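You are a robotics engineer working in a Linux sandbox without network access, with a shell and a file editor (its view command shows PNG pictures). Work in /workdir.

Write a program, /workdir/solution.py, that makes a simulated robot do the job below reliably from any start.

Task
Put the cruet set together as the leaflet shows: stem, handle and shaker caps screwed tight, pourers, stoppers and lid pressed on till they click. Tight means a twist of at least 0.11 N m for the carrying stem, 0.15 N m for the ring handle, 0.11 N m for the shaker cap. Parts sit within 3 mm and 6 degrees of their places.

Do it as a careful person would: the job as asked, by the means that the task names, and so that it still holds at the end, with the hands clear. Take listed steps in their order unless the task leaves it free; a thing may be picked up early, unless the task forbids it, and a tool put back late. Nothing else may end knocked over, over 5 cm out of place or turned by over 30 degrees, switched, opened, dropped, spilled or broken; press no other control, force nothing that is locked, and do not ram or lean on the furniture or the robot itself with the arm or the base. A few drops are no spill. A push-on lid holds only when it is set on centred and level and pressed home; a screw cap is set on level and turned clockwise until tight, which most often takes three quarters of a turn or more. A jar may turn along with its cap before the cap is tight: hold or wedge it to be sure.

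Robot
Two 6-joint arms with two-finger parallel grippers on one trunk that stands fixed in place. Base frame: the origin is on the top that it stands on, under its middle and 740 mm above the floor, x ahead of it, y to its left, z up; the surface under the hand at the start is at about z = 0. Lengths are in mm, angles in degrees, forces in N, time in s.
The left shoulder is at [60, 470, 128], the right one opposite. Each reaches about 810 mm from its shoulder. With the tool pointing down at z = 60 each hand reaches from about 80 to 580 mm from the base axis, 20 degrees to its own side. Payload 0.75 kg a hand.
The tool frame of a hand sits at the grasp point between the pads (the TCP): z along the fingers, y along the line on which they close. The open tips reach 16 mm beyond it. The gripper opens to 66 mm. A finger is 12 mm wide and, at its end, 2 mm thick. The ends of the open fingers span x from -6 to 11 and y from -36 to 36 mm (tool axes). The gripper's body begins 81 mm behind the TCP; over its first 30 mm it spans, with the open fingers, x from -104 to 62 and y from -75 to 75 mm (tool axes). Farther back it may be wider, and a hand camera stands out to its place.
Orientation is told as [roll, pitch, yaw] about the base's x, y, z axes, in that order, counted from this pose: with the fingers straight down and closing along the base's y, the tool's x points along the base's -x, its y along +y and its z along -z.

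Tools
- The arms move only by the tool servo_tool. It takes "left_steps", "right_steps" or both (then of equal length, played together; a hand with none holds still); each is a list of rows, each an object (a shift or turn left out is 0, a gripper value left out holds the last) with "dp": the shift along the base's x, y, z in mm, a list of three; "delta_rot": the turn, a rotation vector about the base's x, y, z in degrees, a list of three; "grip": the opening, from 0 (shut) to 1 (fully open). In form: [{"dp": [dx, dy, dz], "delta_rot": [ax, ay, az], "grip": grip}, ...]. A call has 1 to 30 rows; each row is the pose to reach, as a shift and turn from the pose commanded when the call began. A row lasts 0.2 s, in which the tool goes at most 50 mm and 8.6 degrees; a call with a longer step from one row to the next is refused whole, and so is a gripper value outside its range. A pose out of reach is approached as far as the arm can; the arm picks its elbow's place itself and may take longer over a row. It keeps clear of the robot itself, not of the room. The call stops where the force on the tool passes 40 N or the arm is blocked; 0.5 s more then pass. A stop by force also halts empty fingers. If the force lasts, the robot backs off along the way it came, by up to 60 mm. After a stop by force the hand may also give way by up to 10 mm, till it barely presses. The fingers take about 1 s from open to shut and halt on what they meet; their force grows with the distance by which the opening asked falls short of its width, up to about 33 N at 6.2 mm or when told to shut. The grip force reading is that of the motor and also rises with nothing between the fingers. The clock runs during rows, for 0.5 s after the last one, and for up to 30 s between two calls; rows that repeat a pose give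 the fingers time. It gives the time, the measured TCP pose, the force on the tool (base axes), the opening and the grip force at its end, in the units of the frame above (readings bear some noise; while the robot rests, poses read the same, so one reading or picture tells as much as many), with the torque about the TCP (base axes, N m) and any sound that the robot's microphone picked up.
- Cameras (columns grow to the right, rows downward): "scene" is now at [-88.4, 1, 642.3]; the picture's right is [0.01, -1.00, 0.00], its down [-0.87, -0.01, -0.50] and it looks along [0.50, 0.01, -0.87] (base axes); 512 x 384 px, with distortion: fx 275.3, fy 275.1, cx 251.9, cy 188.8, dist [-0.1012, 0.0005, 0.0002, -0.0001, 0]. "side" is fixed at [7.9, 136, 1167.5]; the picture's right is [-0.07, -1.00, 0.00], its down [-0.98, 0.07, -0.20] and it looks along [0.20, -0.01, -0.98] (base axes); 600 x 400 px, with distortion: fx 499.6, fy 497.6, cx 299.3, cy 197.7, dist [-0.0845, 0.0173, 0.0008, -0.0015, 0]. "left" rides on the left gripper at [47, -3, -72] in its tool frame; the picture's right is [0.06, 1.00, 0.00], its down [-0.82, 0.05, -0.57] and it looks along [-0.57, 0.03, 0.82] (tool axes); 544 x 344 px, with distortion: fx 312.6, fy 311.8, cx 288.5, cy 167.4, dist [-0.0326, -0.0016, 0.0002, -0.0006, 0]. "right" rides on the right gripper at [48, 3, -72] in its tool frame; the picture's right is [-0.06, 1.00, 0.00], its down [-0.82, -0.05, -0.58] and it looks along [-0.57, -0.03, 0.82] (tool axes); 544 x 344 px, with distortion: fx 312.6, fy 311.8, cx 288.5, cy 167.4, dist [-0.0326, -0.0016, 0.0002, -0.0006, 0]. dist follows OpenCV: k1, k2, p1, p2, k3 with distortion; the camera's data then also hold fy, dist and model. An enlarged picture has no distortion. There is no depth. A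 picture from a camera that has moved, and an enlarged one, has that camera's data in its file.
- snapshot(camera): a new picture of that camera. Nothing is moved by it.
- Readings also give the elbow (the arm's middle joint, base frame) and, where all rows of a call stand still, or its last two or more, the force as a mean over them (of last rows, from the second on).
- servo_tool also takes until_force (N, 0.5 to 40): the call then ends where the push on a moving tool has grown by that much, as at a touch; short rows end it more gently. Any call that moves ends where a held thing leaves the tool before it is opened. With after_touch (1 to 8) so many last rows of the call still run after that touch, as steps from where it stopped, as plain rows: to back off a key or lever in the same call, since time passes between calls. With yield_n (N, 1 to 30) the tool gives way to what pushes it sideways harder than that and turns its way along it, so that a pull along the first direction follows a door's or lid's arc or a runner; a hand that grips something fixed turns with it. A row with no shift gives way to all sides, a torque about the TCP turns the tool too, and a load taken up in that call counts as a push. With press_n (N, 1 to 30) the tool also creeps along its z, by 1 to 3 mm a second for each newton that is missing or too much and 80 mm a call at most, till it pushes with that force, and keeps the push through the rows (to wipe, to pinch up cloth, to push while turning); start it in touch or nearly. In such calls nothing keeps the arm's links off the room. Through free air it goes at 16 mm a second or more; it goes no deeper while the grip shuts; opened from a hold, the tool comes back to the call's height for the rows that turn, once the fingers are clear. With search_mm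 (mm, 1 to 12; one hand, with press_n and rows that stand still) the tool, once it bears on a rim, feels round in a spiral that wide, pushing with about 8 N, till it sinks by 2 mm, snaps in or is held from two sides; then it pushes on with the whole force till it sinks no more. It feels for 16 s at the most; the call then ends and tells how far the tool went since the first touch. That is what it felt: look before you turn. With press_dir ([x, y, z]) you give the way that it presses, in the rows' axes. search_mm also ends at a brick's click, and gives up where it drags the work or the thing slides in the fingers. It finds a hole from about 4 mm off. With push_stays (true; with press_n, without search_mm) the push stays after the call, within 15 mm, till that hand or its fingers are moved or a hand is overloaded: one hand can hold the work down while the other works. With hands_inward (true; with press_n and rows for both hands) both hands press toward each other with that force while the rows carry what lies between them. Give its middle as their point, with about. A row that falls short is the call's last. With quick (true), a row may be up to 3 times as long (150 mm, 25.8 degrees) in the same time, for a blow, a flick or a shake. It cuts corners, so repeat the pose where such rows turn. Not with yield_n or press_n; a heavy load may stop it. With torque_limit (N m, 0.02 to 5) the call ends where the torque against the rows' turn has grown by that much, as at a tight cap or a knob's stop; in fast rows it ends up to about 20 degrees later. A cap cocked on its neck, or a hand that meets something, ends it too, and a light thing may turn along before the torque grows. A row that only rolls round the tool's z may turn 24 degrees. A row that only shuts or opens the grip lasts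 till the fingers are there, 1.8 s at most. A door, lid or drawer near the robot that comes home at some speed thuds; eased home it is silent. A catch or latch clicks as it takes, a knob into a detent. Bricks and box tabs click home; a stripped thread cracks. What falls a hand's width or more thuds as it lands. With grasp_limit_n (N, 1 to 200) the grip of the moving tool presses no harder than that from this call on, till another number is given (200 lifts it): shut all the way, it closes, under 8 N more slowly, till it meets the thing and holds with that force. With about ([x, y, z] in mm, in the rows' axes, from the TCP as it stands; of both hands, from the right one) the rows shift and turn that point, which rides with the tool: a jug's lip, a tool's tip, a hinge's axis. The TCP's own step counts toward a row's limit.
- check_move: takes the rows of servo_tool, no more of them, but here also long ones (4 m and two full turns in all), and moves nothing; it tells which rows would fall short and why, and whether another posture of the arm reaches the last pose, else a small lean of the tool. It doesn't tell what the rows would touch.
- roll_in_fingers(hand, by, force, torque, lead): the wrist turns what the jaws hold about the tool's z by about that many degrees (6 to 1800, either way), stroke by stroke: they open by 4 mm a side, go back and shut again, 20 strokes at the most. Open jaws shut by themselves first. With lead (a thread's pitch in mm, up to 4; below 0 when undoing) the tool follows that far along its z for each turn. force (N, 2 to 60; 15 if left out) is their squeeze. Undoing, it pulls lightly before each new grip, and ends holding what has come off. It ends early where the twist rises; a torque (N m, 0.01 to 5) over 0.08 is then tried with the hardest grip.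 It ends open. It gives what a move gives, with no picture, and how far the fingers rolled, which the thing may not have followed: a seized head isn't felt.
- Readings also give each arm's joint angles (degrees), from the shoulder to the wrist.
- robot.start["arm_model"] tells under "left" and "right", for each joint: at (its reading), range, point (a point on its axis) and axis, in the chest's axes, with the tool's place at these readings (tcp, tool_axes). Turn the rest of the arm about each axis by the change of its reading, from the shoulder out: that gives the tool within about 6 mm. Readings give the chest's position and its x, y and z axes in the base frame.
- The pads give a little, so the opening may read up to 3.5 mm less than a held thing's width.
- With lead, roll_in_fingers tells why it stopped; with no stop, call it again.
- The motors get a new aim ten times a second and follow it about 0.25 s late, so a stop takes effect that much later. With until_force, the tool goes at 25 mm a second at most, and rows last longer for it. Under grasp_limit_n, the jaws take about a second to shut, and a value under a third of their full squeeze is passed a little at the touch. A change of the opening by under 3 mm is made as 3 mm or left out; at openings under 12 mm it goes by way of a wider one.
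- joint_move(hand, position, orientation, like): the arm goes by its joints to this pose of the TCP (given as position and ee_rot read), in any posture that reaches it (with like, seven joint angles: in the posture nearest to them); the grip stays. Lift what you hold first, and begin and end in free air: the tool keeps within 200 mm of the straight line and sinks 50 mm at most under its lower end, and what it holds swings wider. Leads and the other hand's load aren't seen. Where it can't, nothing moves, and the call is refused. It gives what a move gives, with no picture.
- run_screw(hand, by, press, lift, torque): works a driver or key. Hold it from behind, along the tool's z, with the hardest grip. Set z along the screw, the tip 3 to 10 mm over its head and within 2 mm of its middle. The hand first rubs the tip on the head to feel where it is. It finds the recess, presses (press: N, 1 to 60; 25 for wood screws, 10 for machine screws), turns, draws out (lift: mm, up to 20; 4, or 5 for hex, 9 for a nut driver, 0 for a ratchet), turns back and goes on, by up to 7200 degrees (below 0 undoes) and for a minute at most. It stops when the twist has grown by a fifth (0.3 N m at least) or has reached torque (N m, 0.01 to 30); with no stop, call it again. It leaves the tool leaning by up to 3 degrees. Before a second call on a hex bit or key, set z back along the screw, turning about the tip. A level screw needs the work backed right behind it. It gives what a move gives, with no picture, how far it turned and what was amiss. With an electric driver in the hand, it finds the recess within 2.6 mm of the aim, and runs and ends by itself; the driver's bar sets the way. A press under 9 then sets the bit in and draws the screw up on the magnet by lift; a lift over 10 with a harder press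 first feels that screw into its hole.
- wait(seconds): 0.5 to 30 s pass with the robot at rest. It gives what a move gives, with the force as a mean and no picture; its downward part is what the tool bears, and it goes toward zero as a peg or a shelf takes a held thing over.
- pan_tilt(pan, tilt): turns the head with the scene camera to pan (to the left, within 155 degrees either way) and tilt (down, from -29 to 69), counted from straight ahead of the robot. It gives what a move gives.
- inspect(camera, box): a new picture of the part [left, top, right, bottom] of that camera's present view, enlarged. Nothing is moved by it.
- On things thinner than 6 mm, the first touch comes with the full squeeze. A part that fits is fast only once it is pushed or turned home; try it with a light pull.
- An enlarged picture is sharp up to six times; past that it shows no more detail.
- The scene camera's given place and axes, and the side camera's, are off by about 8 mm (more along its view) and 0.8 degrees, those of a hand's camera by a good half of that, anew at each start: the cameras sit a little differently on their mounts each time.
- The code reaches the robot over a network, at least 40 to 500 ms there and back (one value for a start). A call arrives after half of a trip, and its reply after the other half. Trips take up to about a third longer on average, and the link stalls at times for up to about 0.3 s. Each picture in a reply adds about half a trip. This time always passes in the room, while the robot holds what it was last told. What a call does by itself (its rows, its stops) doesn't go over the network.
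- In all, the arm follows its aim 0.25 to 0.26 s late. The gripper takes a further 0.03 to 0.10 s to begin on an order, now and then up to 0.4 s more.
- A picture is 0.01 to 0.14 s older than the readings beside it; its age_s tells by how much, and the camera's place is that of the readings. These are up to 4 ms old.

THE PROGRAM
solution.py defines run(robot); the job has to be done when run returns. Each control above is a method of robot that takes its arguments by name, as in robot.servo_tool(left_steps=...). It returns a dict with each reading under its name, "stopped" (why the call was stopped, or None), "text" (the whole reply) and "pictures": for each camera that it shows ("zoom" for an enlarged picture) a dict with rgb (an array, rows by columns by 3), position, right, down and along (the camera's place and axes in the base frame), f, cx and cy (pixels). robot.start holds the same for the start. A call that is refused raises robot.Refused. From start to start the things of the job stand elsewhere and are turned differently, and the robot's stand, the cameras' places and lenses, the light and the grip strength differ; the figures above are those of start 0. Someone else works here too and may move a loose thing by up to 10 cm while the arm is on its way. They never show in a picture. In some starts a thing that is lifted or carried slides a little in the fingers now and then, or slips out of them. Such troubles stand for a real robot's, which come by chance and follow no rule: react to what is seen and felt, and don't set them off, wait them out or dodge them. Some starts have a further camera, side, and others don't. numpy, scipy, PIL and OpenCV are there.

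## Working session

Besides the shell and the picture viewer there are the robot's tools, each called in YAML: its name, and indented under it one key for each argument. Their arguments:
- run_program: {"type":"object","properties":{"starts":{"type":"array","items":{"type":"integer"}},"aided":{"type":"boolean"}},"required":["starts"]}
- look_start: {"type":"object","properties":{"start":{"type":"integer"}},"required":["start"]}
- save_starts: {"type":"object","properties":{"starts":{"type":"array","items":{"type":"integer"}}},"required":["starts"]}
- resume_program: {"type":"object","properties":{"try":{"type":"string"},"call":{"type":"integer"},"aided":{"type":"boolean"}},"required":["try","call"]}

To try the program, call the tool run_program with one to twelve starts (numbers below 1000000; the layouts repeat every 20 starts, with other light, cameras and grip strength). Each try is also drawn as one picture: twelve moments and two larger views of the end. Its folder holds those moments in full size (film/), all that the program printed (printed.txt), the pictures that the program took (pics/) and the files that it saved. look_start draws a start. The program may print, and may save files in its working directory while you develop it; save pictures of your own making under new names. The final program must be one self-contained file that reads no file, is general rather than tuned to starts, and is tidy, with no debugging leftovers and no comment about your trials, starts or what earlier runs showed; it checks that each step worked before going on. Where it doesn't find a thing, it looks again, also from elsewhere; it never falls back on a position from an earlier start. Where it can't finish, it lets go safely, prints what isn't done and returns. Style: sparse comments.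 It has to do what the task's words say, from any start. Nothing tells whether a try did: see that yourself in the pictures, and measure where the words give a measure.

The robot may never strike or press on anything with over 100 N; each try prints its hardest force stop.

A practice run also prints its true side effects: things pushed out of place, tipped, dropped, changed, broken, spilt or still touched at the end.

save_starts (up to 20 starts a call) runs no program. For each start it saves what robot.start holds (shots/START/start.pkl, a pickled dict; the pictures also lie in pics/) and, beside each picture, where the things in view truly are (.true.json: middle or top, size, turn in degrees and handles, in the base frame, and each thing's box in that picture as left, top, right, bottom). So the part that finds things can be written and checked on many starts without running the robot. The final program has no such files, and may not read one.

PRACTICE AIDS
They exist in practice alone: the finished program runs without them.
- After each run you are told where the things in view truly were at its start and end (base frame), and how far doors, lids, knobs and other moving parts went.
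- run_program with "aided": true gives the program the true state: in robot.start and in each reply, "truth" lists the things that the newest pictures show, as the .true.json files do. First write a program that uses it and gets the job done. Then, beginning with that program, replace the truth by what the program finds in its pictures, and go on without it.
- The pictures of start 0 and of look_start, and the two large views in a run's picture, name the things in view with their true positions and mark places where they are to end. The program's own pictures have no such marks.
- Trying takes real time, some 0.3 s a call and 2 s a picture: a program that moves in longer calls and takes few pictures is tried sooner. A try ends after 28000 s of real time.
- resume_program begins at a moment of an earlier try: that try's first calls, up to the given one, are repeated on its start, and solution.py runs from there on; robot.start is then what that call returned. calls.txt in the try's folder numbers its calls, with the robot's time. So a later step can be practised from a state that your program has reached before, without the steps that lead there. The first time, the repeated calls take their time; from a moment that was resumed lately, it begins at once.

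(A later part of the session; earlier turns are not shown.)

```bash
cd /workdir; cat src/kin.py src/fit.py
```

```text
"""Puts the cruet set together with two arms, a head camera and the two hand cameras.

Lengths are in mm and angles in degrees. Poses are 4 x 4 frames in the base frame.
"""
import itertools

import cv2
import numpy as np
from scipy import ndimage, optimize
from scipy.spatial.transform import Rotation

# ---------------------------------------------------------------- frames and kinematics

X, Y, Z = np.eye(3)
DOWN = np.diag([-1.0, 1.0, -1.0])
SIDE = {'left': 1.0, 'right': -1.0}
UPPER, FORE, WRIST, ELBOW_SET = 305.94, 300.0, 199.7, 11.31


def unit(v):
    return np.asarray(v, float) / np.linalg.norm(v)


def turn(vec):
    """Rotation matrix of a rotation vector in degrees."""
    return cv2.Rodrigues(np.radians(np.asarray(vec, float)))[0]


def turn_of(R):
    return Rotation.from_matrix(R[:3, :3]).as_rotvec(degrees=True)


def frame(p=(0, 0, 0), R=np.eye(3)):
    T = np.eye(4)
    T[:3, :3], T[:3, 3] = R, p
    return T


def inv(T):
    return frame(-T[:3, :3].T @ T[:3, 3], T[:3, :3].T)


def apply(T, pts):
    return np.asarray(pts, float) @ T[:3, :3].T + T[:3, 3]


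def wrap(a, period=360.0):
    return (a + period / 2) % period - period / 2


def angle(a, b):
    return float(np.degrees(np.arctan2(np.linalg.norm(np.cross(a, b)), np.dot(a, b))))


def bearing(v):
    return float(np.degrees(np.arctan2(v[1], v[0])))


def shifted(T, d):
    return frame(T[:3, 3] + d, T[:3, :3])


def spun(T, degrees, centre):
    """The frame turned about the vertical through a point."""
    R = turn(degrees * Z)
    return frame(centre + R @ (T[:3, 3] - centre), R @ T[:3, :3])


def standing(p, yaw=0.0):
    return frame(p, turn(yaw * Z))


def step_pose(T, x):
    return frame(T[:3, 3] + x[:3], turn(x[3:]) @ T[:3, :3])


def pose_gap(T, U):
    return np.r_[T[:3, 3] - U[:3, 3], turn_of(T[:3, :3] @ U[:3, :3].T)]


def state_of(T):
    """A tool frame as position, yaw, bank of the closing axis and lean about that axis."""
    return np.r_[T[:3, 3], Rotation.from_matrix(T[:3, :3] @ DOWN).as_euler('ZXY', degrees=True)]


def frame_of(state):
    return frame(state[:3], turn(state[3] * Z) @ turn(state[4] * X) @ turn(state[5] * Y) @ DOWN)


def shoulder(hand):
    return np.array([60.0, 470.0 * SIDE[hand], 128.0])


def links(hand, q):
    """Elbow, wrist and tool frame for the six joint angles."""
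    s = SIDE[hand]
    R = turn(-s * q[0] * Z)
    elbow = shoulder(hand) + R @ turn((q[1] + ELBOW_SET) * Y) @ (UPPER * Z)
    R = R @ turn((q[1] + q[2] - 90) * Y)
    wrist = elbow + FORE * R[:, 0]
    R = R @ turn(-s * q[3] * X) @ turn(q[4] * Y) @ turn(-s * q[5] * X)
    return elbow, wrist, frame(wrist + WRIST * R[:, 0], np.column_stack([-R[:, 2], R[:, 1], R[:, 0]]))


def fk(hand, q):
    return links(hand, q)[2]


def span(hand, T):
    """From the shoulder to the wrist."""
    return T[:3, 3] - WRIST * T[:3, 2] - shoulder(hand)


def ik(hand, T):
    """Joint angles for a tool frame, with the elbow up and the wrist bent forward."""
    s, w = SIDE[hand], span(hand, T)
    r, d = np.hypot(w[0], w[1]), min(max(np.linalg.norm(w), 20), UPPER + FORE - 0.01)
    q0 = -s * bearing(w)
    lean = np.degrees(np.arctan2(r, w[2]) - np.arccos((UPPER ** 2 + d * d - FORE ** 2) / (2 * UPPER * d)))
    bend = 180 - np.degrees(np.arccos((UPPER ** 2 + FORE ** 2 - d * d) / (2 * UPPER * FORE)))
    M = (turn(-s * q0 * Z) @ turn((lean + bend - 90) * Y)).T @ np.column_stack([T[:3, 2], T[:3, 1], -T[:3, 0]])
    q3, q5 = -s * bearing([-M[2, 0], M[1, 0]]), -s * bearing([M[0, 2], M[0, 1]])
    q4 = bearing([M[0, 0], np.hypot(M[1, 0], M[2, 0])])
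    return np.array([q0, lean - ELBOW_SET, bend + ELBOW_SET, q3, q4, q5])


def strain(hand, T):
    """How awkward a tool frame is for the arm; infinite where it is out of reach."""
    q, d = ik(hand, T), np.linalg.norm(span(hand, T))
    if d > 599 or not (-95 < q[1] < 66 and q[2] < 160 and 18 < q[4] < 119) or max(abs(q[[0, 3, 5]])) > 166:
        return np.inf
    over = np.array([(d - 550) / 30, (40 - q[4]) / 15, (q[4] - 105) / 12, (abs(q[3]) - 90) / 50,
                     (abs(q[5]) - 110) / 50, (q[2] - 140) / 15])
    return float(np.sum(np.maximum(over, 0) ** 2))


def read_pose(reply, hand):
    R = Rotation.from_euler('xyz', reply[hand + '_ee_rot'], degrees=True).as_matrix()
    return frame(reply[hand + '_position'], R @ DOWN)


def camera_frame(picture):
    u, _, vt = np.linalg.svd(np.column_stack([picture['right'], picture['down'], picture['along']]))
    return frame(picture['position'], u @ vt)


# ---------------------------------------------------------------- shapes

class Lathe:
    """Solid of revolution; the outline runs from the bottom up as (radius, height, crisp edge)."""

    def __init__(self, outline, rings=(), at=(0.0, 0.0)):
        self.r, self.z, self.crisp = np.array(outline, float).T
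        self.rings, self.at = rings, np.array([*at, 0.0])
        self.rising = self.z + 1e-6 * np.arange(len(self.z))

    def inside(self, p, margin):
        p = p - self.at
        z = p[..., 2]
        return ((z > self.z[0] - margin) & (z < self.z[-1] + margin)
                & (np.hypot(p[..., 0], p[..., 1]) < np.interp(z, self.rising, self.r) + margin))

    def contour(self, eye, step):
        eye = eye - self.at
        r, z = np.r_[0, self.r, 0], np.r_[self.z[0], self.z, self.z[-1]]
        dr, dz = np.diff(r), np.diff(z)
        rho, facing = max(np.hypot(eye[0], eye[1]), 1e-6), np.arctan2(eye[1], eye[0])
        out = [circle(rr, zz, step) for rr, zz in self.rings]
        for i in range(1, len(r) - 1):
            P, D = circle(r[i], z[i], step)
            toward = (P[:, :2] @ eye[:2]) / r[i] - r[i]
            below, above = (dz[k] * toward - dr[k] * (eye[2] - z[i]) > 0 for k in (i - 1, i))
            keep = (below | above) if self.crisp[i - 1] else (below ^ above)
            out.append((P[keep], D[keep]))
            c = (r[i] - dr[i] / dz[i] * (z[i] - eye[2])) / rho if dz[i] > 1e-6 else 2
            if abs(c) < 1:
                for a in facing + np.array([-1, 1]) * np.arccos(c):
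                    u = np.array([np.cos(a), np.sin(a), 0])
                    out.append(line(u * r[i] + Z * z[i], u * r[i + 1] + Z * z[i + 1], step))
        P, D = join(out)
        return P + self.at, D


class Slab:
    """Upright box with rounded corners."""

    def __init__(self, half_x, half_y, corner, low, high, lines=()):
        self.half, self.corner, self.low, self.high = np.array([half_x, half_y]), corner, low, high
        self.lines = lines

    def inside(self, p, margin):
        over = np.maximum(np.abs(p[..., :2]) - (self.half - self.corner), 0)
        return ((p[..., 2] > self.low - margin) & (p[..., 2] < self.high + margin)
                & (np.hypot(over[..., 0], over[..., 1]) < self.corner + margin))

    def contour(self, eye, step):
        out = [make(step) for make in self.lines]
        for z in (self.low, self.high):
            P, D = rectangle(*self.half, z, step, trim=self.corner)
            seen = (np.cross(D, Z) * (eye - P)).sum(1) > 0
            keep = seen | ((eye[2] > z) == (z == self.high))
            out.append((P[keep], D[keep]))
        posts = np.array([[1, 1], [-1, 1], [-1, -1], [1, -1]]) * (self.half - self.corner)
        ahead = unit(-eye[:2])
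        across = np.array([-ahead[1], ahead[0]])
        if np.any(np.abs(eye[:2]) > self.half):
            for s in (-1, 1):
                rel = posts - eye[:2]
                k = np.argmax(np.arctan2(s * rel @ across, rel @ ahead))
                c = posts[k] + s * self.corner * unit([-rel[k, 1], rel[k, 0]])
                out.append(line(np.r_[c, self.low + 1], np.r_[c, self.high - 1], step))
        return join(out)


class Hoop:
    """Torus that stands in the x-z plane."""

    def __init__(self, radius, tube, height):
        self.radius, self.tube, self.height = radius, tube, height

    def inside(self, p, margin):
        return np.hypot(np.hypot(p[..., 0], p[..., 2] - self.height) - self.radius, p[..., 1]) < self.tube + margin

    def contour(self, eye, step):
        C, D = (v[:, [0, 2, 1]] for v in circle(self.radius, 0, step))
        C = C + Z * self.height
        n = np.cross(D, C - eye)
        size = np.linalg.norm(n, axis=1)
        keep = size > 0.35 * np.linalg.norm(C - eye, axis=1)
        n = (self.tube * n / size[:, None])[keep]
        return np.r_[C[keep] + n, C[keep] - n], np.r_[D[keep], D[keep]]


def circle(r, z, step, at=(0.0, 0.0)):
    a = np.linspace(0, 2 * np.pi, max(8, int(2 * np.pi * r / step)), endpoint=False)
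    c, s = np.cos(a), np.sin(a)
    return np.column_stack([at[0] + r * c, at[1] + r * s, z + 0 * a]), np.column_stack([-s, c, 0 * a])


def line(a, b, step):
    n = max(1, int(round(np.linalg.norm(b - a) / step)))
    return a + np.outer((np.arange(n) + 0.5) / n, b - a), np.tile(unit(b - a), (n, 1))


def rectangle(hx, hy, z, step, at=(0.0, 0.0), trim=1.5):
    c = np.array([[hx, hy, z], [-hx, hy, z], [-hx, -hy, z], [hx, -hy, z]]) + [*at, 0]
    return join([line(a + trim * unit(b - a), b - trim * unit(b - a), step) for a, b in zip(c, np.roll(c, -1, 0))])


def join(pieces):
    return np.concatenate([p for p, _ in pieces]), np.concatenate([d for _, d in pieces])


MARCH = np.array([1, 2, 3.5, 5, 7, 10, 13, 17, 21, 26, 32, 39, 47, 56, 66, 78, 92, 108, 126])


def hidden(shapes, P, eye, margin):
    rays = eye - P
    rays /= np.linalg.norm(rays, axis=1)[:, None]
    pts = P[:, None] + MARCH[None, :, None] * rays[:, None]
    return np.any([s.inside(pts, margin).any(1) for s in shapes], axis=0)


def outline(shapes, eye, step):
    """Edge points and their directions, as seen from an eye in the thing's own frame."""
    P, D = join([s.contour(eye, step) for s in shapes])
    keep = ~hidden(shapes, P, eye, -0.25)
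    return P[keep], D[keep]


# ---------------------------------------------------------------- pictures and edge fitting

class View:
    """An undistorted picture with its camera frame and a mask of what the fingers cover."""

    def __init__(self, picture, camera):
        self.rgb = picture['rgb']
        self.f, self.centre = picture['f'], np.array([picture['cx'], picture['cy']]) - 0.5
        self.size = np.array(self.rgb.shape[1::-1])
        self.camera = camera
        self.smooth = cv2.GaussianBlur(self.rgb.astype(np.float32), (0, 0), 0.8)
        self.covered = np.zeros(self.rgb.shape[:2], np.uint8)

    def pixel(self, pts):
        """Pixels of points given in the camera's frame."""
        return self.f * pts[..., :2] / np.maximum(pts[..., 2:], 1.0) + self.centre

    def project(self, pts):
        return self.pixel(apply(inv(self.camera), pts))

    def ray(self, uv):
        return self.camera[:3, :3] @ np.r_[(np.asarray(uv) - self.centre) / self.f, 1]

    def on_level(self, uv, z):
        d = self.ray(uv)
        return self.camera[:3, 3] + d * (z - self.camera[2, 3]) / d[2]

    def clear(self, uv, border=3):
        ok = np.all((uv > border) & (uv < self.size - 1 - border), axis=-1)
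        i = np.clip(uv, 0, self.size - 1).astype(int)
        return ok & (self.covered[i[..., 1], i[..., 0]] == 0)

    def sample(self, uv, image=None):
        image = self.smooth if image is None else image
        flat = uv.reshape(-1, uv.shape[-2], 2).astype(np.float32)
        out = cv2.remap(image, flat, None, cv2.INTER_LINEAR, borderMode=cv2.BORDER_REPLICATE)
        return out.reshape(uv.shape[:-1] + image.shape[2:])

    def edges(self, shapes, T, others=(), spacing=5.0):
        """Visible edge points of a thing at pose T: own coordinates, pixels and picture normals."""
        M = inv(self.camera) @ T
        P, D = outline(shapes, inv(M)[:3, 3], max(0.5, spacing * max(M[2, 3], 60) / self.f))
        uv = self.pixel(apply(M, P))
        along = self.pixel(apply(M, P + 0.2 * D)) - uv
        size = np.linalg.norm(along, axis=1)
        keep = self.clear(uv) & (size > 0.03 * self.f / max(M[2, 3], 60)) & (apply(M, P)[:, 2] > 20)
        for other, U in others:
            if keep.any():
                back = inv(U)
                keep[keep] = ~hidden(other, apply(back @ T, P[keep]), apply(back, self.camera[:3, 3]), 1.2)
        along = along[keep] / size[keep, None]
        return P[keep], uv[keep], np.column_stack([-along[:, 1], along[:, 0]])

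    def profiles(self, uv, normal, reach):
        """Edge strength along each normal, from -reach to reach pixels."""
        steps = np.arange(-reach - 1, reach + 2.0)
        along = np.column_stack([normal[:, 1], -normal[:, 0]])
        line_pts = uv[:, None] + steps[None, :, None] * normal[:, None]
        colour = sum(self.sample(line_pts + k * along[:, None]) for k in (-1.5, 0, 1.5)) / 3
        strength = np.linalg.norm(colour[:, 2:] - colour[:, :-2], axis=2) / 2
        return strength * self.clear(line_pts[:, 1:-1], 1)

    def match(self, uv, normal, reach):
        """Offset of the likeliest edge along each normal, and how far it can be trusted."""
        g = self.profiles(uv, normal, reach + 1)
        mid = g[:, 1:-1]
        offsets = np.arange(-reach, reach + 1.0)
        peak = (mid >= g[:, :-2]) & (mid > g[:, 2:])
        merit = peak * mid / (mid + 10) * np.exp(-0.5 * (offsets / (0.6 * reach)) ** 2)
        k, rows = merit.argmax(1), np.arange(len(g))
        a, b, c = g[rows, k], g[rows, k + 1], g[rows, k + 2]
        fine = 0.5 * (a - c) / np.minimum(a - 2 * b + c, -1e-6)
        return offsets[k] + np.clip(fine, -0.5, 0.5), (merit[rows, k] > 0) * b * b / (b * b + 25)

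    def best_shift(self, uv, normal, reach):
        """The shift in the picture that puts the most edge under the given edge points."""
        stride = max(1.0, reach / 22)
        blur = cv2.GaussianBlur(self.smooth, (0, 0), 0.6 * stride)
        gx, gy = (cv2.Sobel(blur, cv2.CV_32F, *d) / 8 * stride ** 0.5 for d in ((1, 0), (0, 1)))
        free = (self.covered == 0).astype(np.float32)
        tensor = np.dstack([(gx * gx).sum(2), 2 * (gx * gy).sum(2), (gy * gy).sum(2)]) * free[..., None]
        every = max(1, len(uv) // 160)
        uv, normal = uv[::every], normal[::every]
        grid = np.arange(-reach, reach + 0.1, stride)
        shifts = np.stack(np.meshgrid(grid, grid), -1).reshape(-1, 2)
        t = self.sample(uv[None] + shifts[:, None], tensor)
        across = (t * np.column_stack([normal[:, 0] ** 2, normal[:, 0] * normal[:, 1], normal[:, 1] ** 2])).sum(2)
        total = t[..., 0] + t[..., 2]
        score = (np.maximum(across, 0) ** 2 / (total + 1e-3) / (total + 16)).mean(1)
        return shifts[np.argmax(score - 0.04 * (shifts ** 2).sum(1) / reach ** 2)]


class Fit:
    """A fitted pose, with the share of edge points that were found and their number."""

    def __init__(self, pose, share, count, information=None):
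        self.pose, self.share, self.count, self.information = pose, share, count, information


def belief(shift, rotation, axes=np.eye(3), pivot=np.zeros(3)):
    """Information matrix of a pose known to so many mm and degrees along given axes, about a pivot."""
    sigma = np.r_[np.broadcast_to(shift, 3), np.broadcast_to(rotation, 3)]
    lever = np.eye(6)
    lever[:3, 3:] = np.radians(np.cross(np.eye(3), pivot)).T
    A = np.kron(np.eye(2), axes.T) @ lever
    return A.T @ np.diag(1.0 / sigma ** 2) @ A


def pixel_rates(view, T, P):
    """Pixels per mm of shift and per degree of turn of a thing, for each of its points."""
    arm = P @ T[:3, :3].T
    c = apply(inv(view.camera), arm + T[:3, 3])
    d = np.zeros((len(P), 2, 3))
    d[:, 0, 0] = d[:, 1, 1] = view.f / c[:, 2]
    d[:, :, 2] = -view.f * c[:, :2] / c[:, 2:] ** 2
    d = d @ view.camera[:3, :3].T
    return np.concatenate([d, np.radians(np.cross(arm[:, None], d))], axis=2)


def refine(views, shapes, guess, prior, others=(), search=0.0, start=None):
    """Fits a thing's pose to the edges in the views; search is how many mm the guess may be off."""
    T = guess if start is None else start
    main = views[0]
    if search:
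        P, uv, normal = main.edges(shapes, T, others)
        if len(P) < 12:
            return Fit(T, 0.0, 0)
        depth = apply(inv(main.camera) @ T, P)[:, 2].mean()
        shift = main.best_shift(uv, normal, max(4.0, search * main.f / depth))
        J = pixel_rates(main, T, P).mean(0)
        T = step_pose(T, np.linalg.solve(4 * J.T @ J + prior, 4 * J.T @ shift))
    share = count = 0
    H = np.zeros((6, 6))
    for reach in (12, 8, 5, 3, 3):
        found = []
        for view in views:
            P, uv, normal = view.edges(shapes, T, others)
            if len(P):
                offset, trust = view.match(uv, normal, reach)
                found.append((view, P, uv + offset[:, None] * normal, normal, trust))
        count = sum(len(f[1]) for f in found)
        if count < 12:
            return Fit(T, 0.0, count)
        trust = np.concatenate([f[4] for f in found])
        for width in (0.6 * reach, 0.35 * reach, 0.25 * reach):
            J = np.concatenate([(pixel_rates(v, T, P) * n[..., None]).sum(1) for v, P, _, n, _ in found])
            miss = np.concatenate([((aim - v.project(apply(T, P))) * n).sum(1) for v, P, aim, n, _ in found])
            w = trust / (1 + (miss / width) ** 2) ** 2 * min(0.5, 60.0 / count)
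            H = J.T @ (J * w[:, None])
            T = step_pose(T, np.linalg.solve(H + prior, J.T @ (w * miss) - prior @ pose_gap(T, guess)))
        share = float(np.mean(trust * np.exp(-0.5 * (miss / 1.2) ** 2)))
    return Fit(T, share, count, H)
```

```bash
cd /workdir; cat src/model.py src/arm.py
```

```text
# ---------------------------------------------------------------- the things

BLOCK_TOP, POCKET_FLOOR, TRAY_FLOOR, TRAY_RIM = 35.0, 13.0, 4.0, 17.0
BLOCK_HALF, TRAY_HALF = np.array([105.0, 75.0]), np.array([135.0, 105.0])
SEATS = {'oil cruet': (-63.0, 36.0), 'vinegar cruet': (63.0, 36.0), 'stem': (0.0, 36.0),
         'salt shaker': (-66.0, -33.0), 'pepper shaker': (66.0, -33.0), 'pot': (0.0, -33.0)}
POCKETS = [lambda step: circle(28.3, BLOCK_TOP, step, SEATS['oil cruet']),
           lambda step: circle(25.3, BLOCK_TOP, step, SEATS['vinegar cruet']),
           lambda step: circle(16.7, BLOCK_TOP, step, SEATS['pot']),
           lambda step: rectangle(17.8, 17.8, BLOCK_TOP, step, SEATS['salt shaker']),
           lambda step: rectangle(17.8, 17.8, BLOCK_TOP, step, SEATS['pepper shaker'])]


class Kind:
    """A kind of thing, standing on its own origin.

    bulk: sections as (radius, bottom, top); hold: height and width of the grip;
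    period: after how many degrees it looks the same again, 0 if it is round;
    core: points inside the part that has its colour, by default inside the widest section.
    """

    def __init__(self, shapes, bulk, hold=(0, 0), period=0, core=None):
        self.shapes, self.bulk, self.period = shapes, bulk, period
        self.grip_height, self.width = hold
        self.height, self.radius = bulk[-1][2], max(b[0] for b in bulk)
        corner = 1.35 if period == 90 else 1.0
        self.points = np.concatenate([circle(r * corner, z, 8.0)[0] for r, low, high in bulk
                                      for z in np.linspace(low, high, 2 + int((high - low) / 20))])
        self.core = filling(*max(bulk)) if core is None else core


def box_points(low, high, step):
    axes = [np.linspace(a, b, 2 + int((b - a) / step)) for a, b in zip(low, high)]
    pts = np.array(list(itertools.product(*axes)))
    return pts[np.any((pts == low) | (pts == high), axis=1)]


def filling(r, low, high):
    return np.concatenate([circle(0.8 * r, z, r)[0] for z in np.linspace(low + 2, high - 2, 4)])


def sheet(half_x, half_y, z):
    return np.array([(x * half_x, y * half_y, z) for x in np.linspace(-1, 1, 7) for y in np.linspace(-1, 1, 5)])


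def bottle(r, shoulder_z, neck, neck_z, bore, height, label, grip):
    rise = neck_z - shoulder_z
    curve = [(r + (neck - r) * k, shoulder_z + rise * t, 0)
             for t, k in ((0, 0), (0.24, 0.09), (0.55, 0.55), (0.77, 0.88), (1, 1))]
    shape = Lathe([(r - 1.5, 0, 0), (r, 1.5, 0), *curve, (neck, height - 1, 0), (neck - 0.9, height, 0)],
                  rings=[(bore, height), *((r + 0.1, z) for z in label)])
    bulk = [(r + 0.3, 0, shoulder_z + 10), (0.72 * r, shoulder_z + 10, neck_z - 8), (neck + 0.3, neck_z - 8, height)]
    return Kind([shape], bulk, hold=(grip, 2 * r))


def pourer(cork):
    shape = Lathe([(cork - 1.1, 0, 0), (cork, 1.1, 0), (cork, 12, 0), (13.4, 12, 1), (13.4, 22.7, 0), (12.8, 23.3, 1),
                   (3.15, 23.3, 0), (3.15, 36.5, 0), (2.5, 37.2, 1)])
    return Kind([shape], [(cork, 0, 12), (13.4, 12, 23.3), (3.2, 23.3, 37.2)], hold=(18, 26.8))


OIL = bottle(27.25, 62.5, 12.3, 92.4, 9.0, 105, (44, 62.7), 42)
VINEGAR = bottle(24.25, 50.3, 10.75, 79.5, 7.5, 92, (30, 47), 38)
OIL_POURER, VINEGAR_POURER = pourer(8.1), pourer(6.6)
POURERS = (OIL_POURER, VINEGAR_POURER)
SHAKER = Kind([Slab(16.9, 16.9, 2, 0, 50), Lathe([(12.1, 50, 1), (12.1, 60, 0), (11, 62, 1)], rings=[(8.85, 62)])],
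              [(17, 0, 50), (12.2, 50, 62)], hold=(39, 33.8), period=90)
POT = Kind([Lathe([(16.1, 0, 0), (16.1, 70, 1)], rings=[(12.8, 70)])], [(16.3, 0, 70)], hold=(48, 32.2))
STEM = Kind([Lathe([(11, 0, 0), (11, 14, 0), (8, 18.5, 0), (8, 119.5, 0), (7.4, 120.1, 1), (2.9, 120.1, 0),
                    (2.9, 129.4, 0), (2.3, 130, 1)])], [(11, 0, 16), (8, 16, 130)], hold=(52, 16),
            core=filling(6, 0, 120))
STOPPER = Kind([Lathe([(8, 0, 1), (8, 18.6, 0), (5.7, 22, 1)], rings=[(3.8, 0)])], [(8, 0, 22)], hold=(12, 16))
CAP = Kind([Lathe([(15.3, 0, 0), (15.3, 11.4, 0), (13, 14.5, 1)])], [(15.4, 0, 14.5)], hold=(8.5, 30.6))
LID = Kind([Lathe([(12.5, 0, 0), (12.5, 8, 0), (17, 8, 1), (17, 17.3, 0), (16.5, 18.5, 0), (15.3, 19, 0)])],
           [(12.5, 0, 8), (17, 8, 19)], hold=(14, 34))
RING = Kind([Lathe([(9, 0, 0), (9, 13, 0), (5, 15, 0), (5, 17, 0)]), Hoop(19, 3.5, 37)],
            [(9, 0, 14), (23, 14, 60)], hold=(8.5, 18), period=180,
            core=circle(19, 0, 8)[0][:, [0, 2, 1]] + 37 * Z)
CUP = Kind([Lathe([(11, 0, 0), (11, 13, 1)], rings=[(7, 13)])], [(11, 0, 13)])
BLOCK = Kind([Slab(*BLOCK_HALF, 8, 0, BLOCK_TOP, POCKETS), Lathe([(2.9, BLOCK_TOP, 0), (2.9, 46, 1)], at=SEATS['stem'])],
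             [(105, 0, BLOCK_TOP)], period=360, core=sheet(97, 67, BLOCK_TOP))
TRAY = Kind([Slab(*TRAY_HALF, 12, TRAY_RIM - 1, TRAY_RIM)], [(135, 0, TRAY_RIM)], period=180, core=sheet(122, 92, 10))
BLOCK.points = box_points([*-BLOCK_HALF, 0], [*BLOCK_HALF, BLOCK_TOP], 40)
FIXTURES = [(0, 0, 0, 0, 0, 58, 30), (-20, 0, 0, 20, 0, 32, 700),
            *((*shoulder(hand)[:2], 0, 0, 0, r, top) for hand in SIDE for r, top in ((115, 25), (75, 180)))]


class Thing:
    def __init__(self, name, kind, tint):
        self.name, self.kind, self.tint = name, kind, tint
        self.pose = None
        self.base = self.place = None
        self.turned = 0.0

    @property
    def upright(self):
        return self.pose[2, 2] > 0.9

    @property
    def middle(self):
        return apply(self.pose, self.kind.height / 2 * Z)

    def prisms(self):
        """Its bulk as upright prisms: middle x, y, heading, half length, half width, rounding, top."""
        T = self.pose
        if self.kind is BLOCK:
            stud = apply(T, [*SEATS['stem'], 46])
            return [(*T[:2, 3], bearing(T[:, 0]), 97, 67, 8, T[2, 3] + BLOCK_TOP), (*stud[:2], 0, 0, 0, 3, stud[2])]
        if self.kind is TRAY:
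            out = [(*T[:2, 3], bearing(T[:, 0]), *TRAY_HALF, 0, TRAY_FLOOR - 7)]
            for s, across in itertools.product((-1, 1), np.eye(2)):
                edge = apply(T, np.r_[s * (TRAY_HALF - 2) * across, 0])
                out.append((*edge[:2], bearing(T[:, 0]), *TRAY_HALF * (1 - across), 2, TRAY_RIM))
            return out
        out = []
        for i, (r, low, high) in enumerate(self.kind.bulk):
            c = apply(T, (low + high) / 2 * Z)
            if abs(T[2, 2]) < 0.9:
                out.append((*c[:2], bearing(T[:, 2]), (high - low) / 2, r, 0, c[2] + r))
            else:
                half = r - 2 if self.kind.period == 90 and i == 0 else 0
                out.append((*c[:2], bearing(T[:, 0]), half, half, r - half, c[2] + (high - low) / 2))
        return out


# ---------------------------------------------------------------- the hand

TIP = 16.4
FINGER = np.array([(TIP, -1.5, 8.5, 1.7), (-10, -11, 13.5, 14), (-50, -26, 24, 30), (-81, -30, 30, 30)])
HOUSINGS = [((-32, -75, -115), (32, 75, -80)), ((35, -14, -95), (62, 14, -58)),
            ((-104, -45, -150), (-30, 45, -81)), ((-35, -35, -235), (35, 35, -115))]


def finger_points(width, levels=(TIP, 13, 9, 4, -2, -9, -17, -26, -36, -47, -58, -70)):
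    out = []
    for z in levels:
        back, front, thick = (np.interp(-z, -FINGER[:, 0], FINGER[:, k]) for k in (1, 2, 3))
        out += [(x, s * (width / 2 + y), z) for s in (-1, 1) for y in (0, thick)
                for x in np.linspace(back, front, 3 if z > -20 else 5)]
    return np.array(out)


HOUSING = np.concatenate([box_points(low, high, step) for (low, high), step in zip(HOUSINGS, (13, 11, 15, 24))])


class Fingers:
    """The edges of the fingertips that a hand's camera sees, in the tool's frame."""

    def __init__(self, width):
        self.half = width / 2 - 0.12

    def inside(self, p, margin):
        return np.zeros(p.shape[:-1], bool)

    def contour(self, eye, step):
        path = np.array([(-14.4, 3.6, -19.6), (-1.5, 0, TIP), (8.5, 0, TIP), (8.5, 1.7, TIP), (13.4, 13.8, -9.6)])
        path = path + self.half * Y
        return join([line(a * (1, s, 1), b * (1, s, 1), step) for s in (-1, 1) for a, b in zip(path, path[1:])])


# ---------------------------------------------------------------- cameras and arms

class Setback(Exception):
    """A step did not work out and has to be begun again."""


def enlarge(robot, name, camera, points, least=1 / 6):
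    """A picture of the part of a camera's view that holds the given points."""
    lens = robot.start['pictures'][name]
    size = np.array(lens['rgb'].shape[1::-1], float)
    c = apply(inv(camera), points)
    xy = np.clip(c[:, :2] / np.maximum(c[:, 2:], 10), -1.1, 1.1)
    uv = xy * (1 + lens['dist'][0] * (xy ** 2).sum(1, keepdims=True)) * lens['f'] + [lens['cx'], lens['cy']]
    low, high = np.clip(uv.min(0), 0, size), np.clip(uv.max(0), 0, size)
    half = size / 2 * np.clip(max((high - low) / size), least, 1)
    centre = np.clip((low + high) / 2, half, size - half)
    box = np.clip(np.round(np.r_[centre - half, centre + half]), 0, np.r_[size, size])
    return robot.inspect(camera=name, box=[int(b) for b in box])['pictures']['zoom']


def padded(points, margin):
    return np.concatenate([points + s * margin * axis for s in (-1, 1) for axis in (X, Y)])


def between(a, b, stride=30.0, swing=6.0):
    """Tool states from a (left out) to b, in steps no longer than given."""
    d = b - a
    n = int(max(np.linalg.norm(d[:3]) / stride, np.linalg.norm(d[3:]) / swing)) + 1
    return [a + d * k / n for k in range(1, n + 1)]


class Arm:
    """One arm. Its poses are true ones: the readings, corrected by the calibrated joint offsets.

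    aim is the commanded pose, and sag is how far the joints rest from it when nothing is touched.
    """

    SAG = np.array([0, 0.65, 0.45, 0, 0, 0])
    GIVE = np.array([0.3, 0.18, 0.18, 2.0, 2.0, 3.0])

    def __init__(self, robot, hand):
        self.robot, self.hand = robot, hand
        self.offsets, self.sag = np.zeros(6), self.SAG
        self.load = self.in_hand = None
        self.note(robot.start)
        self.aim, self.adrift = self.aim_for(self.pose), True
        self.nominal = self.mount = inv(self.read) @ camera_frame(robot.start['pictures'][hand])

    def note(self, reply):
        self.reply, self.read = reply, read_pose(reply, self.hand)
        self.width = reply[self.hand + '_width']
        if self.load:
            self.load.pose = self.pose @ self.in_hand

    @property
    def pose(self):
        return fk(self.hand, ik(self.hand, self.read) + self.offsets)

    def aim_for(self, T, force=0.0):
        """The command that brings the tool to a frame, where it bears down with a force."""
        q = ik(self.hand, T) - self.offsets
        if force:
            levers = np.array([(fk(self.hand, q + 0.01 * e) - fk(self.hand, q))[2, 3] for e in np.eye(6)])
            q = q - self.GIVE * force * levers / np.radians(0.01) / 1000
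        return fk(self.hand, q - self.sag)

    def anchor(self):
        """Sets the command anew in free air, since a stop leaves it unknown."""
        self.sag = self.SAG
        if self.adrift:
            aim = self.aim_for(self.pose)
            rot = Rotation.from_matrix(aim[:3, :3] @ DOWN).as_euler('xyz', degrees=True)
            try:
                self.note(self.robot.joint_move(hand=self.hand, position=aim[:3, 3].tolist(), orientation=rot.tolist(),
                                                like=list(self.reply[self.hand + '_joint angles'])))
                self.aim, self.adrift = aim, False
            except self.robot.Refused:
                pass

    def send(self, rows, **options):
        self.note(self.robot.servo_tool(**{self.hand + '_steps': rows}, **options))
        if self.reply['stopped']:
            self.aim, self.adrift = self.read, True
        return self.reply['stopped']

    def command(self, aims, **options):
        """Runs through commanded frames; tells why it stopped early, if it did."""
        path = [self.aim]
        for T in aims:
            last, gap = path[-1], pose_gap(T, path[-1])
            n = int(max(np.linalg.norm(gap[:3]) / 45, np.linalg.norm(gap[3:]) / 8.2)) + 1
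            path += [step_pose(last, gap * k / n) for k in range(1, n + 1)]
        for part in np.array_split(path[1:], 1 + (len(path) - 2) // 30):
            gaps = [pose_gap(T, self.aim).tolist() for T in part]
            self.aim = part[-1]
            if self.send([{'dp': g[:3], 'delta_rot': g[3:]} for g in gaps], **options):
                return self.reply['stopped']
        return None

    def play(self, poses, **options):
        return self.command([self.aim_for(T) for T in poses], **options)

    def follow(self, states, stride=30.0):
        """Moves through free air along a path of tool states."""
        path = [s for a, b in zip(states, states[1:]) for s in between(a, b, stride)]
        path = [(states[0] + path[0]) / 2, *path[:-1], (path[-1] + [states[0], *path][-2]) / 2, path[-1], path[-1]]
        if self.play([frame_of(s) for s in path]):
            raise Setback(f'the {self.hand} arm was stopped on its way')

    def trim(self, T, gain=1.0):
        """Learns the sag from how far the tool rests from a frame that it was sent to."""
        self.sag = self.sag + gain * np.clip(wrap(ik(self.hand, self.pose) - ik(self.hand, T)), -2, 2)

    def settle(self, T, point, within=0.6):
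        """Brings a point of the tool exactly to where it lies at T, ready for a move downward.

        It comes in from above and from one side every time, so that the joints' friction acts alike.
        """
        run_up = [fk(self.hand, ik(self.hand, shifted(T, 8 * share * Z)) - [0.5 * share, 0, 0, 0, 0, 0])
                  for share in (1, 1, 0.6, 0.25, 0)]
        for k, gain in enumerate((0.9, 0.7, 0.6, 0.6, 0.6, 0.6)):
            if self.play(run_up):
                raise Setback(f'the {self.hand} arm was stopped while lining up')
            miss = apply(self.pose, point) - apply(T, point)
            if np.hypot(miss[0], miss[1]) < within * (1 + 0.15 * k) and abs(miss[2]) < 1.5 + 0.2 * k:
                return
            self.trim(T, gain)

    def glide(self, a, b, stride=4.0):
        """Moves straight from one tool frame to a nearby one."""
        gap = pose_gap(b, a)
        n = int(max(np.linalg.norm(gap[:3]) / stride, np.linalg.norm(gap[3:]) / 6)) + 1
        if self.play([step_pose(a, gap * min(k, n) / n) for k in range(1, n + 2)]):
            raise Setback(f'the {self.hand} hand was stopped')

    @property
    def twist(self):
        """The torque against a clockwise turn, with the wrist's own friction in it."""
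        return -self.read[:3, 2] @ self.reply[self.hand + '_torque']

    def open_to(self, width):
        if abs(width - self.width) > 2:
            self.send([{'grip': float(np.clip(width / 66.0, 0, 1))}], grasp_limit_n=200)

    def shut(self):
        self.send([{'grip': 0.0}] * 3, grasp_limit_n=200)

    def view(self, points, least=0.35, masked=True):
        picture = enlarge(self.robot, self.hand, self.pose @ self.mount, points, least)
        self.read = camera_frame(picture) @ inv(self.nominal)
        tool = self.pose
        view = View(picture, tool @ self.mount)
        if masked:
            pts = finger_points(self.width, (TIP, -10, -50))
            for finger in (pts[pts[:, 1] >= 0], pts[pts[:, 1] <= 0]):
                uv = np.clip(view.project(apply(tool, finger)), -9000, 9000)
                cv2.fillConvexPoly(view.covered, cv2.convexHull(uv.astype(np.int32)), 1)
            view.covered = cv2.dilate(view.covered, np.ones((2 * int(view.f / 150) + 1,) * 2, np.uint8))
        return view

    def find_mount(self):
        """Finds where the camera really sits from the fingers in its picture."""
        for width in (40, 30, 52):
            self.open_to(width)
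            tool = self.pose
            view = self.view(apply(tool, padded(finger_points(self.width, (TIP, -15)), 6)), masked=False)
            view.camera = self.nominal
            starts = [frame(d * self.nominal[:3, 2]) for d in range(-24, 25, 4)]
            fit = max((refine([view], [Fingers(self.width)], np.eye(4), belief(8, 0.5), search=14, start=T)
                       for T in starts), key=lambda f: f.share)
            if fit.share > 0.8:
                self.mount = inv(fit.pose) @ self.nominal
                return
        raise Setback(f'the {self.hand} camera does not show its fingers')
```

```bash
cd /workdir; cat src/plan.py src/see.py
```

```text
# ---------------------------------------------------------------- planning

class Room:
    """What stands in the way, as upright prisms."""

    def __init__(self, prisms):
        self.prisms = np.array(prisms, float).reshape(-1, 7)

    def gaps(self, points):
        """How far each point is from the nearest prism, up to 30."""
        p = self.prisms
        if len(points):
            low, high = points.min(0), points.max(0)
            reach = np.hypot(p[:, 3], p[:, 4]) + p[:, 5] + 30
            aside = np.abs(p[:, :2] - np.clip(p[:, :2], low[:2], high[:2])).max(1)
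            p = p[(p[:, 6] > low[2] - 30) & (aside < reach)]
        c, s = np.cos(np.radians(p[:, 2])), np.sin(np.radians(p[:, 2]))
        dx, dy = points[:, :1] - p[:, 0], points[:, 1:2] - p[:, 1]
        u, v = np.abs(dx * c + dy * s) - p[:, 3], np.abs(dy * c - dx * s) - p[:, 4]
        flat = np.sqrt(np.maximum(u, 0) ** 2 + np.maximum(v, 0) ** 2) + np.minimum(np.maximum(u, v), 0) - p[:, 5]
        up = points[:, 2:] - p[:, 6]
        apart = np.sqrt(np.maximum(flat, 0) ** 2 + np.maximum(up, 0) ** 2) + np.minimum(np.maximum(flat, up), 0)
        return apart.min(1, initial=30.0)

    def clearance(self, points):
        return float(self.gaps(points).min())


def body_clearance(room, hand, T):
    """Clearance of the gripper's body, the wrist and the forearm."""
    elbow, wrist, _ = links(hand, ik(hand, T))
    forearm = wrist + np.outer(np.linspace(0, 0.7, 6), elbow - wrist)
    return min(room.clearance(apply(T, HOUSING)), room.clearance(padded(forearm - 25 * Z, 30)))


def route(room, arm, goal):
    """A free path of tool states from where the arm stands to a tool frame."""
    parts = finger_points(arm.width)
    if arm.load:
        parts = np.r_[parts, apply(arm.in_hand, arm.load.kind.points)]

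    def clearance(state):
        T = frame_of(state)
        return min(room.clearance(apply(T, parts)), body_clearance(room, arm.hand, T))

    start, end = state_of(arm.pose), state_of(goal)
    ends = [(s[:3], clearance(s) - 2) for s in (start, end)]
    stuck = strain(arm.hand, arm.pose) == np.inf

    def free(a, b, margin):
        steps = between(a, b, 15.0, 7.0)
        q = np.array([ik(arm.hand, frame_of(s)) for s in [a, *steps]])
        if np.abs(np.diff(q, axis=0)).max() > 25:
            return False
        for s in steps[len(steps) // 2::-1] + steps[len(steps) // 2 + 1:]:
            need = min(margin, *(c + 0.2 * np.linalg.norm(s[:3] - p) for p, c in ends))
            leaving = stuck and np.linalg.norm((s - start) * [1, 1, 1, 3, 3, 3]) < 40
            if (strain(arm.hand, frame_of(s)) == np.inf and not leaving) or clearance(s) < need:
                return False
        return True

    short = wrap(end[3] - start[3])
    goals = [np.r_[end[:3], start[3] + d, end[4:]] for d in (short, short - 360 * np.sign(short))]
    may_lean = arm.load is None or arm.load.kind not in (OIL, VINEGAR, SHAKER, POT)
    chance = np.random.default_rng(0)

    def detours(b):
        yield []
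        for rise in (0, 35, 70, 110, 160):
            z = max(start[2], b[2]) + rise
            yield [np.r_[start[:2], z, start[3:]], np.r_[b[:2], z, b[3:]]]
        for _ in range(150):
            vias = []
            for base in (start, b):
                via = start + (b - start) * np.r_[[0.0 if base is start else 1.0] * 3, [chance.uniform()] * 3]
                via[:2] += unit(shoulder(arm.hand)[:2] - via[:2]) * chance.uniform(-30, 120) + chance.normal(0, 30, 2)
                via[2] = max(start[2], b[2]) + chance.uniform(-20, 140)
                via[5] += chance.normal(0, 20) * may_lean
                vias.append(via)
            yield vias

    for margin in (22.0, 12.0):
        for both in zip(*map(detours, goals)):
            for vias, b in zip(both, goals):
                states = [start, *vias, b]
                if (all(strain(arm.hand, frame_of(s)) < np.inf for s in vias)
                        and all(free(s, t, margin) for s, t in zip(states, states[1:]))):
                    return states
    raise Setback(f'the {arm.hand} arm finds no free way')


PAD = np.array([1.5, 0.0, TIP - 4])


def grasp(kind, spin, lean):
    """The tool in a thing's own frame, with the pads at its grip."""
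    R = turn(spin * Z) @ turn(lean * Y) @ DOWN
    return frame(kind.grip_height * Z - R @ PAD, R)


def grip_spins(kind, pose):
    """The ways round its own axis that a thing can be gripped, with the jaws level."""
    if pose[2, 2] < 0.9:
        level = pose[:3, :3].T @ np.cross(Z, pose[:3, 2])
        return bearing(level) - 90 + np.array([0, 180])
    return np.arange(0, 360, kind.period or 15)


def fits_in_hand(kind, lean):
    """Whether a thing gripped at this lean stays clear of the gripper's body."""
    points = apply(inv(grasp(kind, 0, lean)), kind.points)
    return not any(np.all((points > np.array(low) - 6) & (points < np.array(high) + 6), axis=1).any()
                   for low, high in HOUSINGS)


# ---------------------------------------------------------------- finding things

TINTS = {  # hue and its tolerance, range of saturation, range of brightness
    'green': (102, 32, (0.42, 2), (0.1, 2)), 'red': (0, 17, (0.42, 2), (0.12, 2)),
    'wood': (33, 13, (0.33, 2), (0.15, 2)), 'blue': (222, 35, (0.3, 2), (0.1, 2)),
    'black': (0, 360, (-1, 2), (-1, 0.4)), 'grey': (0, 360, (-1, 0.2), (0.25, 0.8)),
    'steel': (0, 360, (-1, 0.3), (0.2, 0.88)), 'white': (0, 360, (-1, 0.17), (0.62, 9)),
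    'pale': (0, 360, (-1, 0.3), (0.2, 9))}


def panorama(robot):
    """The work space as one picture, pieced together from enlargements of the head camera's view."""
    lens = robot.start['pictures']['scene']
    size = np.array(lens['rgb'].shape[1::-1])
    tiles = []
    for left, top in itertools.product((0.07, 0.333, 0.596), (0.17, 0.45)):
        box = np.r_[left, top, left + 1 / 3, top + 1 / 3] * np.r_[size, size]
        tiles.append(robot.inspect(camera='scene', box=[int(b) for b in box])['pictures']['zoom'])
    return stitch(tiles)


def stitch(tiles, f=800.0):
    size = np.array(tiles[0]['rgb'].shape[1::-1])
    corners = np.array([(c - [t['cx'], t['cy']]) * f / t['f'] for t in tiles for c in (0 * size, size)])
    centre, whole = -corners.min(0), tuple(np.ptp(corners, axis=0).astype(int))
    ramps = [np.minimum(np.arange(n), np.arange(n)[::-1]).astype(np.float32) for n in size[::-1]]
    weight = np.minimum.outer(*ramps)[..., None] ** 2
    total = 0
    for t in tiles:
        k = f / t['f']
        M = np.column_stack([k * np.eye(2), centre - 0.5 - k * (np.array([t['cx'], t['cy']]) - 0.5)])
        total = total + cv2.warpAffine(np.dstack([t['rgb'] * weight, weight]), M, whole)
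    rgb = (total[..., :3] / np.maximum(total[..., 3:], 1e-3)).astype(np.uint8)
    view = View({'rgb': rgb, 'f': f, 'cx': centre[0], 'cy': centre[1]}, camera_frame(tiles[0]))
    view.covered = cv2.dilate((total[..., 3] < 1).astype(np.uint8), np.ones((5, 5), np.uint8))
    return view


def level(view, fits, block=None):
    """Corrects a view's camera so that the block and the trays lie flat, and the block where it is known to be."""
    flat = [standing([*f.pose[:2, 3], 0], bearing(f.pose[:, 0])) for f in fits]
    weights = [np.linalg.cholesky(np.linalg.inv(np.linalg.inv(f.information + 1e-6 * np.eye(6))
                                                + np.diag([0.1, 0.1, 0.5, 0.01, 0.01, 0.01]))).T for f in fits]

    def misfit(x):
        change = step_pose(view.camera, x[:6]) @ inv(view.camera)
        poses = [step_pose(T, np.r_[d[:2], 0, 0, 0, d[2]]) for T, d in zip(flat, x[6:].reshape(-1, 3))]
        out = [x[:6] / [10, 10, 10, 1, 1, 1], *(w @ pose_gap(inv(change) @ T, f.pose) for w, T, f in zip(weights, poses, fits))]
        return np.concatenate(out + ([] if block is None else [pose_gap(poses[0], block) / 0.2]))

    x = optimize.least_squares(misfit, np.zeros(6 + 3 * len(fits)), loss='soft_l1').x
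    view.camera = step_pose(view.camera, x[:6])
    return [step_pose(T, np.r_[d[:2], 0, 0, 0, d[2]]) for T, d in zip(flat, x[6:].reshape(-1, 3))]


def stances(kind, lying):
    """The ways a thing may rest on a level, as frames whose middle is over the origin."""
    fine = max(8.0, min(20.0, 500 / max(kind.radius, kind.height / 2 * lying)))
    if not lying:
        return [standing([0, 0, 0], yaw) for yaw in np.arange(0, kind.period or 1, fine)]
    rest = {RING: 9}.get(kind, kind.radius)
    turns = [turn(yaw * Z) @ turn(90 * Y) @ turn(90 * Z) for yaw in np.arange(0, 360, fine)]
    return [frame(rest * Z - R[:, 2] * kind.height / 2, R) for R in turns]


def screens(T, things):
    """The shapes that may hide parts of a thing at a pose."""
    return [(t.kind.shapes, t.pose) for t in things
            if t.kind not in (BLOCK, TRAY) and np.linalg.norm(t.middle[:2] - T[:2, 3]) < 140]


def ground(spots, things):
    """The height of the level under each spot."""
    z = np.zeros(len(spots))
    for t in things:
        if t.kind in (TRAY, BLOCK):
            half, level = (TRAY_HALF, TRAY_FLOOR) if t.kind is TRAY else (BLOCK_HALF, BLOCK_TOP)
            z[np.all(np.abs((spots[:, :2] - t.pose[:2, 3]) @ t.pose[:2, :2]) < half, axis=1)] = level
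    return z


class Finder:
    """Searches a view for things by their colours and outlines, among the things known so far."""

    def __init__(self, view):
        self.view, self.known = view, []
        self.tensors, self.masks = {}, {}
        self.open = 1 - view.covered.astype(np.float32)
        pixels = view.smooth[::4, ::4][view.covered[::4, ::4] == 0]
        order = np.argsort(pixels.sum(1))
        white = pixels[order[int(0.9 * len(order)):int(0.97 * len(order))]].mean(0)
        self.hsv = cv2.cvtColor(view.smooth / np.maximum(white, 0.8 * white.max()), cv2.COLOR_RGB2HSV)

    def accept(self, thing):
        """Takes a thing as known, so that its colour and its edges are not claimed again."""
        self.known.append(thing)
        view, kind = self.view, thing.kind
        width = view.f / np.linalg.norm(thing.middle - view.camera[:3, 3])
        for uv in view.edges(kind.shapes, thing.pose, spacing=2)[1]:
            cv2.circle(self.open, uv.astype(int).tolist(), int(3 * width + 0.5), 0, -1)
        for r, low, high in kind.bulk if kind not in (BLOCK, TRAY, RING) else ():
            uv = view.project(apply(thing.pose, np.r_[circle(r, low, 3)[0], circle(r, high, 3)[0]]))
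            cv2.fillConvexPoly(self.open, cv2.convexHull(np.clip(uv, -9000, 9000).astype(np.int32)), 0)

    def mask(self, tint):
        if tint not in self.masks:
            hue, tolerance, *ranges = TINTS[tint]
            inside = [(tolerance - np.abs(wrap(self.hsv[..., 0] - hue))) / 10]
            for k, (low, high) in enumerate(ranges, 1):
                inside += [(self.hsv[..., k] - low) / 0.1, (high - self.hsv[..., k]) / 0.1]
            self.masks[tint] = np.clip(np.min(inside, axis=0) + 0.5, 0, 1).astype(np.float32)
        return self.masks[tint]

    def tensor(self, blur):
        """How strongly each pixel lies on an edge, by direction."""
        blur = 1.5 ** round(np.log(max(blur, 1.0)) / np.log(1.5))
        if blur not in self.tensors:
            smooth = cv2.GaussianBlur(self.view.smooth, (0, 0), 0.5 * blur)
            gx, gy = (cv2.Sobel(smooth, cv2.CV_32F, *d) / 8 * blur ** 0.5 for d in ((1, 0), (0, 1)))
            tensor = np.dstack([(gx * gx).sum(2), 2 * (gx * gy).sum(2), (gy * gy).sum(2)])
            tensor = cv2.GaussianBlur(tensor * (self.view.covered == 0)[..., None], (0, 0), 0.7 * blur)
            self.tensors[blur] = tensor / (tensor[..., :1] + tensor[..., 2:] + 14)
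        return self.tensors[blur] * self.open[..., None]

    def spots(self, thing, low, high, step):
        """The places between two corners where a thing could rest."""
        spots = np.stack(np.meshgrid(*(np.arange(a, b, step) for a, b in zip(low, high))), -1).reshape(-1, 2)
        spots = np.column_stack([spots, ground(spots, self.known)])
        room = Room(FIXTURES + [p for t in self.known if t.kind is not CUP for p in t.prisms()[t.kind is TRAY:]
                                if t.kind is not BLOCK])
        gaps = np.concatenate([room.gaps(part) for part in np.array_split(spots, 1 + len(spots) // 2000)])
        keep = gaps > min(0.6 * thing.kind.radius, 9)
        if thing.kind in (BLOCK, TRAY) or thing.tint == 'wood':
            keep &= spots[:, 2] < (1 if thing.kind in (BLOCK, TRAY) else BLOCK_TOP)
        return spots[keep]

    def candidates(self, thing, poses, low, high):
        """The poses, best first, at which a thing's outline and colour roughly suit the picture."""
        view, kind = self.view, thing.kind
        step = float(np.clip(kind.radius / 12, 2.5, 9))
        distance = np.linalg.norm(np.r_[(low + high) / 2, 0] - view.camera[:3, 3])
        size = step * view.f / distance
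        tensor, mask = self.tensor(0.5 * size), self.mask(thing.tint) * self.open
        spots = self.spots(thing, low, high, step)
        uv = view.project(spots + apply(poses[0], kind.core)[:, 2].mean() * Z).astype(int)
        spots, uv = spots[view.clear(uv)], uv[view.clear(uv)]
        spots = spots[cv2.blur(mask, (int(20 * size),) * 2)[uv[:, 1], uv[:, 0]] > 0.04]
        cells = np.floor((spots[:, :2] - low) / (0.2 * distance + 6 * step)) @ [1, 1000]
        found = []
        for cell, T in itertools.product(np.unique(cells), poses):
            places = spots[cells == cell]
            colour = view.sample(view.project(places[:, None] + apply(T, kind.core)), mask).mean(1)
            places, colour = places[colour > 0.3], colour[colour > 0.3]
            P = []
            if len(places):
                P, _, normal = view.edges(kind.shapes, shifted(T, places[np.argmax(colour)]), spacing=1.5 * size)
            if len(P) < 8:
                continue
            every = len(P) // 60 + 1
            P, (nx, ny) = P[::every], normal[::every].T
            t = view.sample(view.project(places[:, None] + apply(T, P)), tensor)
            across = np.maximum((t * np.column_stack([nx * nx, nx * ny, ny * ny])).sum(2), 0)
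            score = (across ** 2 / (t[..., 0] + t[..., 2] + 1e-3)).mean(1) + 0.3 * colour
            for _ in range(2):
                k = np.argmax(score)
                found.append((score[k], shifted(T, places[k])))
                score = np.where(np.linalg.norm(places - places[k], axis=1) < 3 * step, -1, score)
        return [T for score, T in sorted(found, key=lambda f: -f[0]) if score > 0]

    def judge(self, thing, T, search=0.0):
        """Fits a thing from a rough pose; the fit's share then counts the colour too."""
        view, kind, others = self.view, thing.kind, screens(T, self.known)
        if kind in (BLOCK, TRAY):
            prior = belief(12, [1, 1, 8])
        else:
            prior = belief([4, 4, 1], [0.4, 0.4, 8], pivot=T[:3, 2] * kind.height / 2)
        fit = refine([view], kind.shapes, T, prior, others, search)
        core = apply(fit.pose, kind.core)
        uv = view.project(core)
        seen = view.clear(uv)
        for shapes, U in others:
            seen &= ~hidden(shapes, apply(inv(U), core), apply(inv(U), view.camera[:3, 3]), 0)
        colour = (view.sample(uv, self.mask(thing.tint)) * seen).sum() / max(seen.sum(), 0.5 * len(seen))
        uv = view.edges(kind.shapes, fit.pose, others)[1]
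        unclaimed = view.sample(uv, self.open).mean() if len(uv) else 0.0
        fit.share *= min(1.0, colour + 0.35) * min(1.0, unclaimed + 0.35)
        return fit

    def locate(self, thing, poses, low, high, tries=8):
        """The best fit of a thing between two corners."""
        best, tried = Fit(None, 0.0, 0), []
        for T in self.candidates(thing, poses, np.array(low), np.array(high)):
            if len(tried) < tries and not any(np.abs(pose_gap(T, U) / [8, 8, 8, 25, 25, 25]).max() < 1 for U in tried):
                tried.append(T)
                best = max(best, self.judge(thing, T), key=lambda f: f.share)
        return best
```

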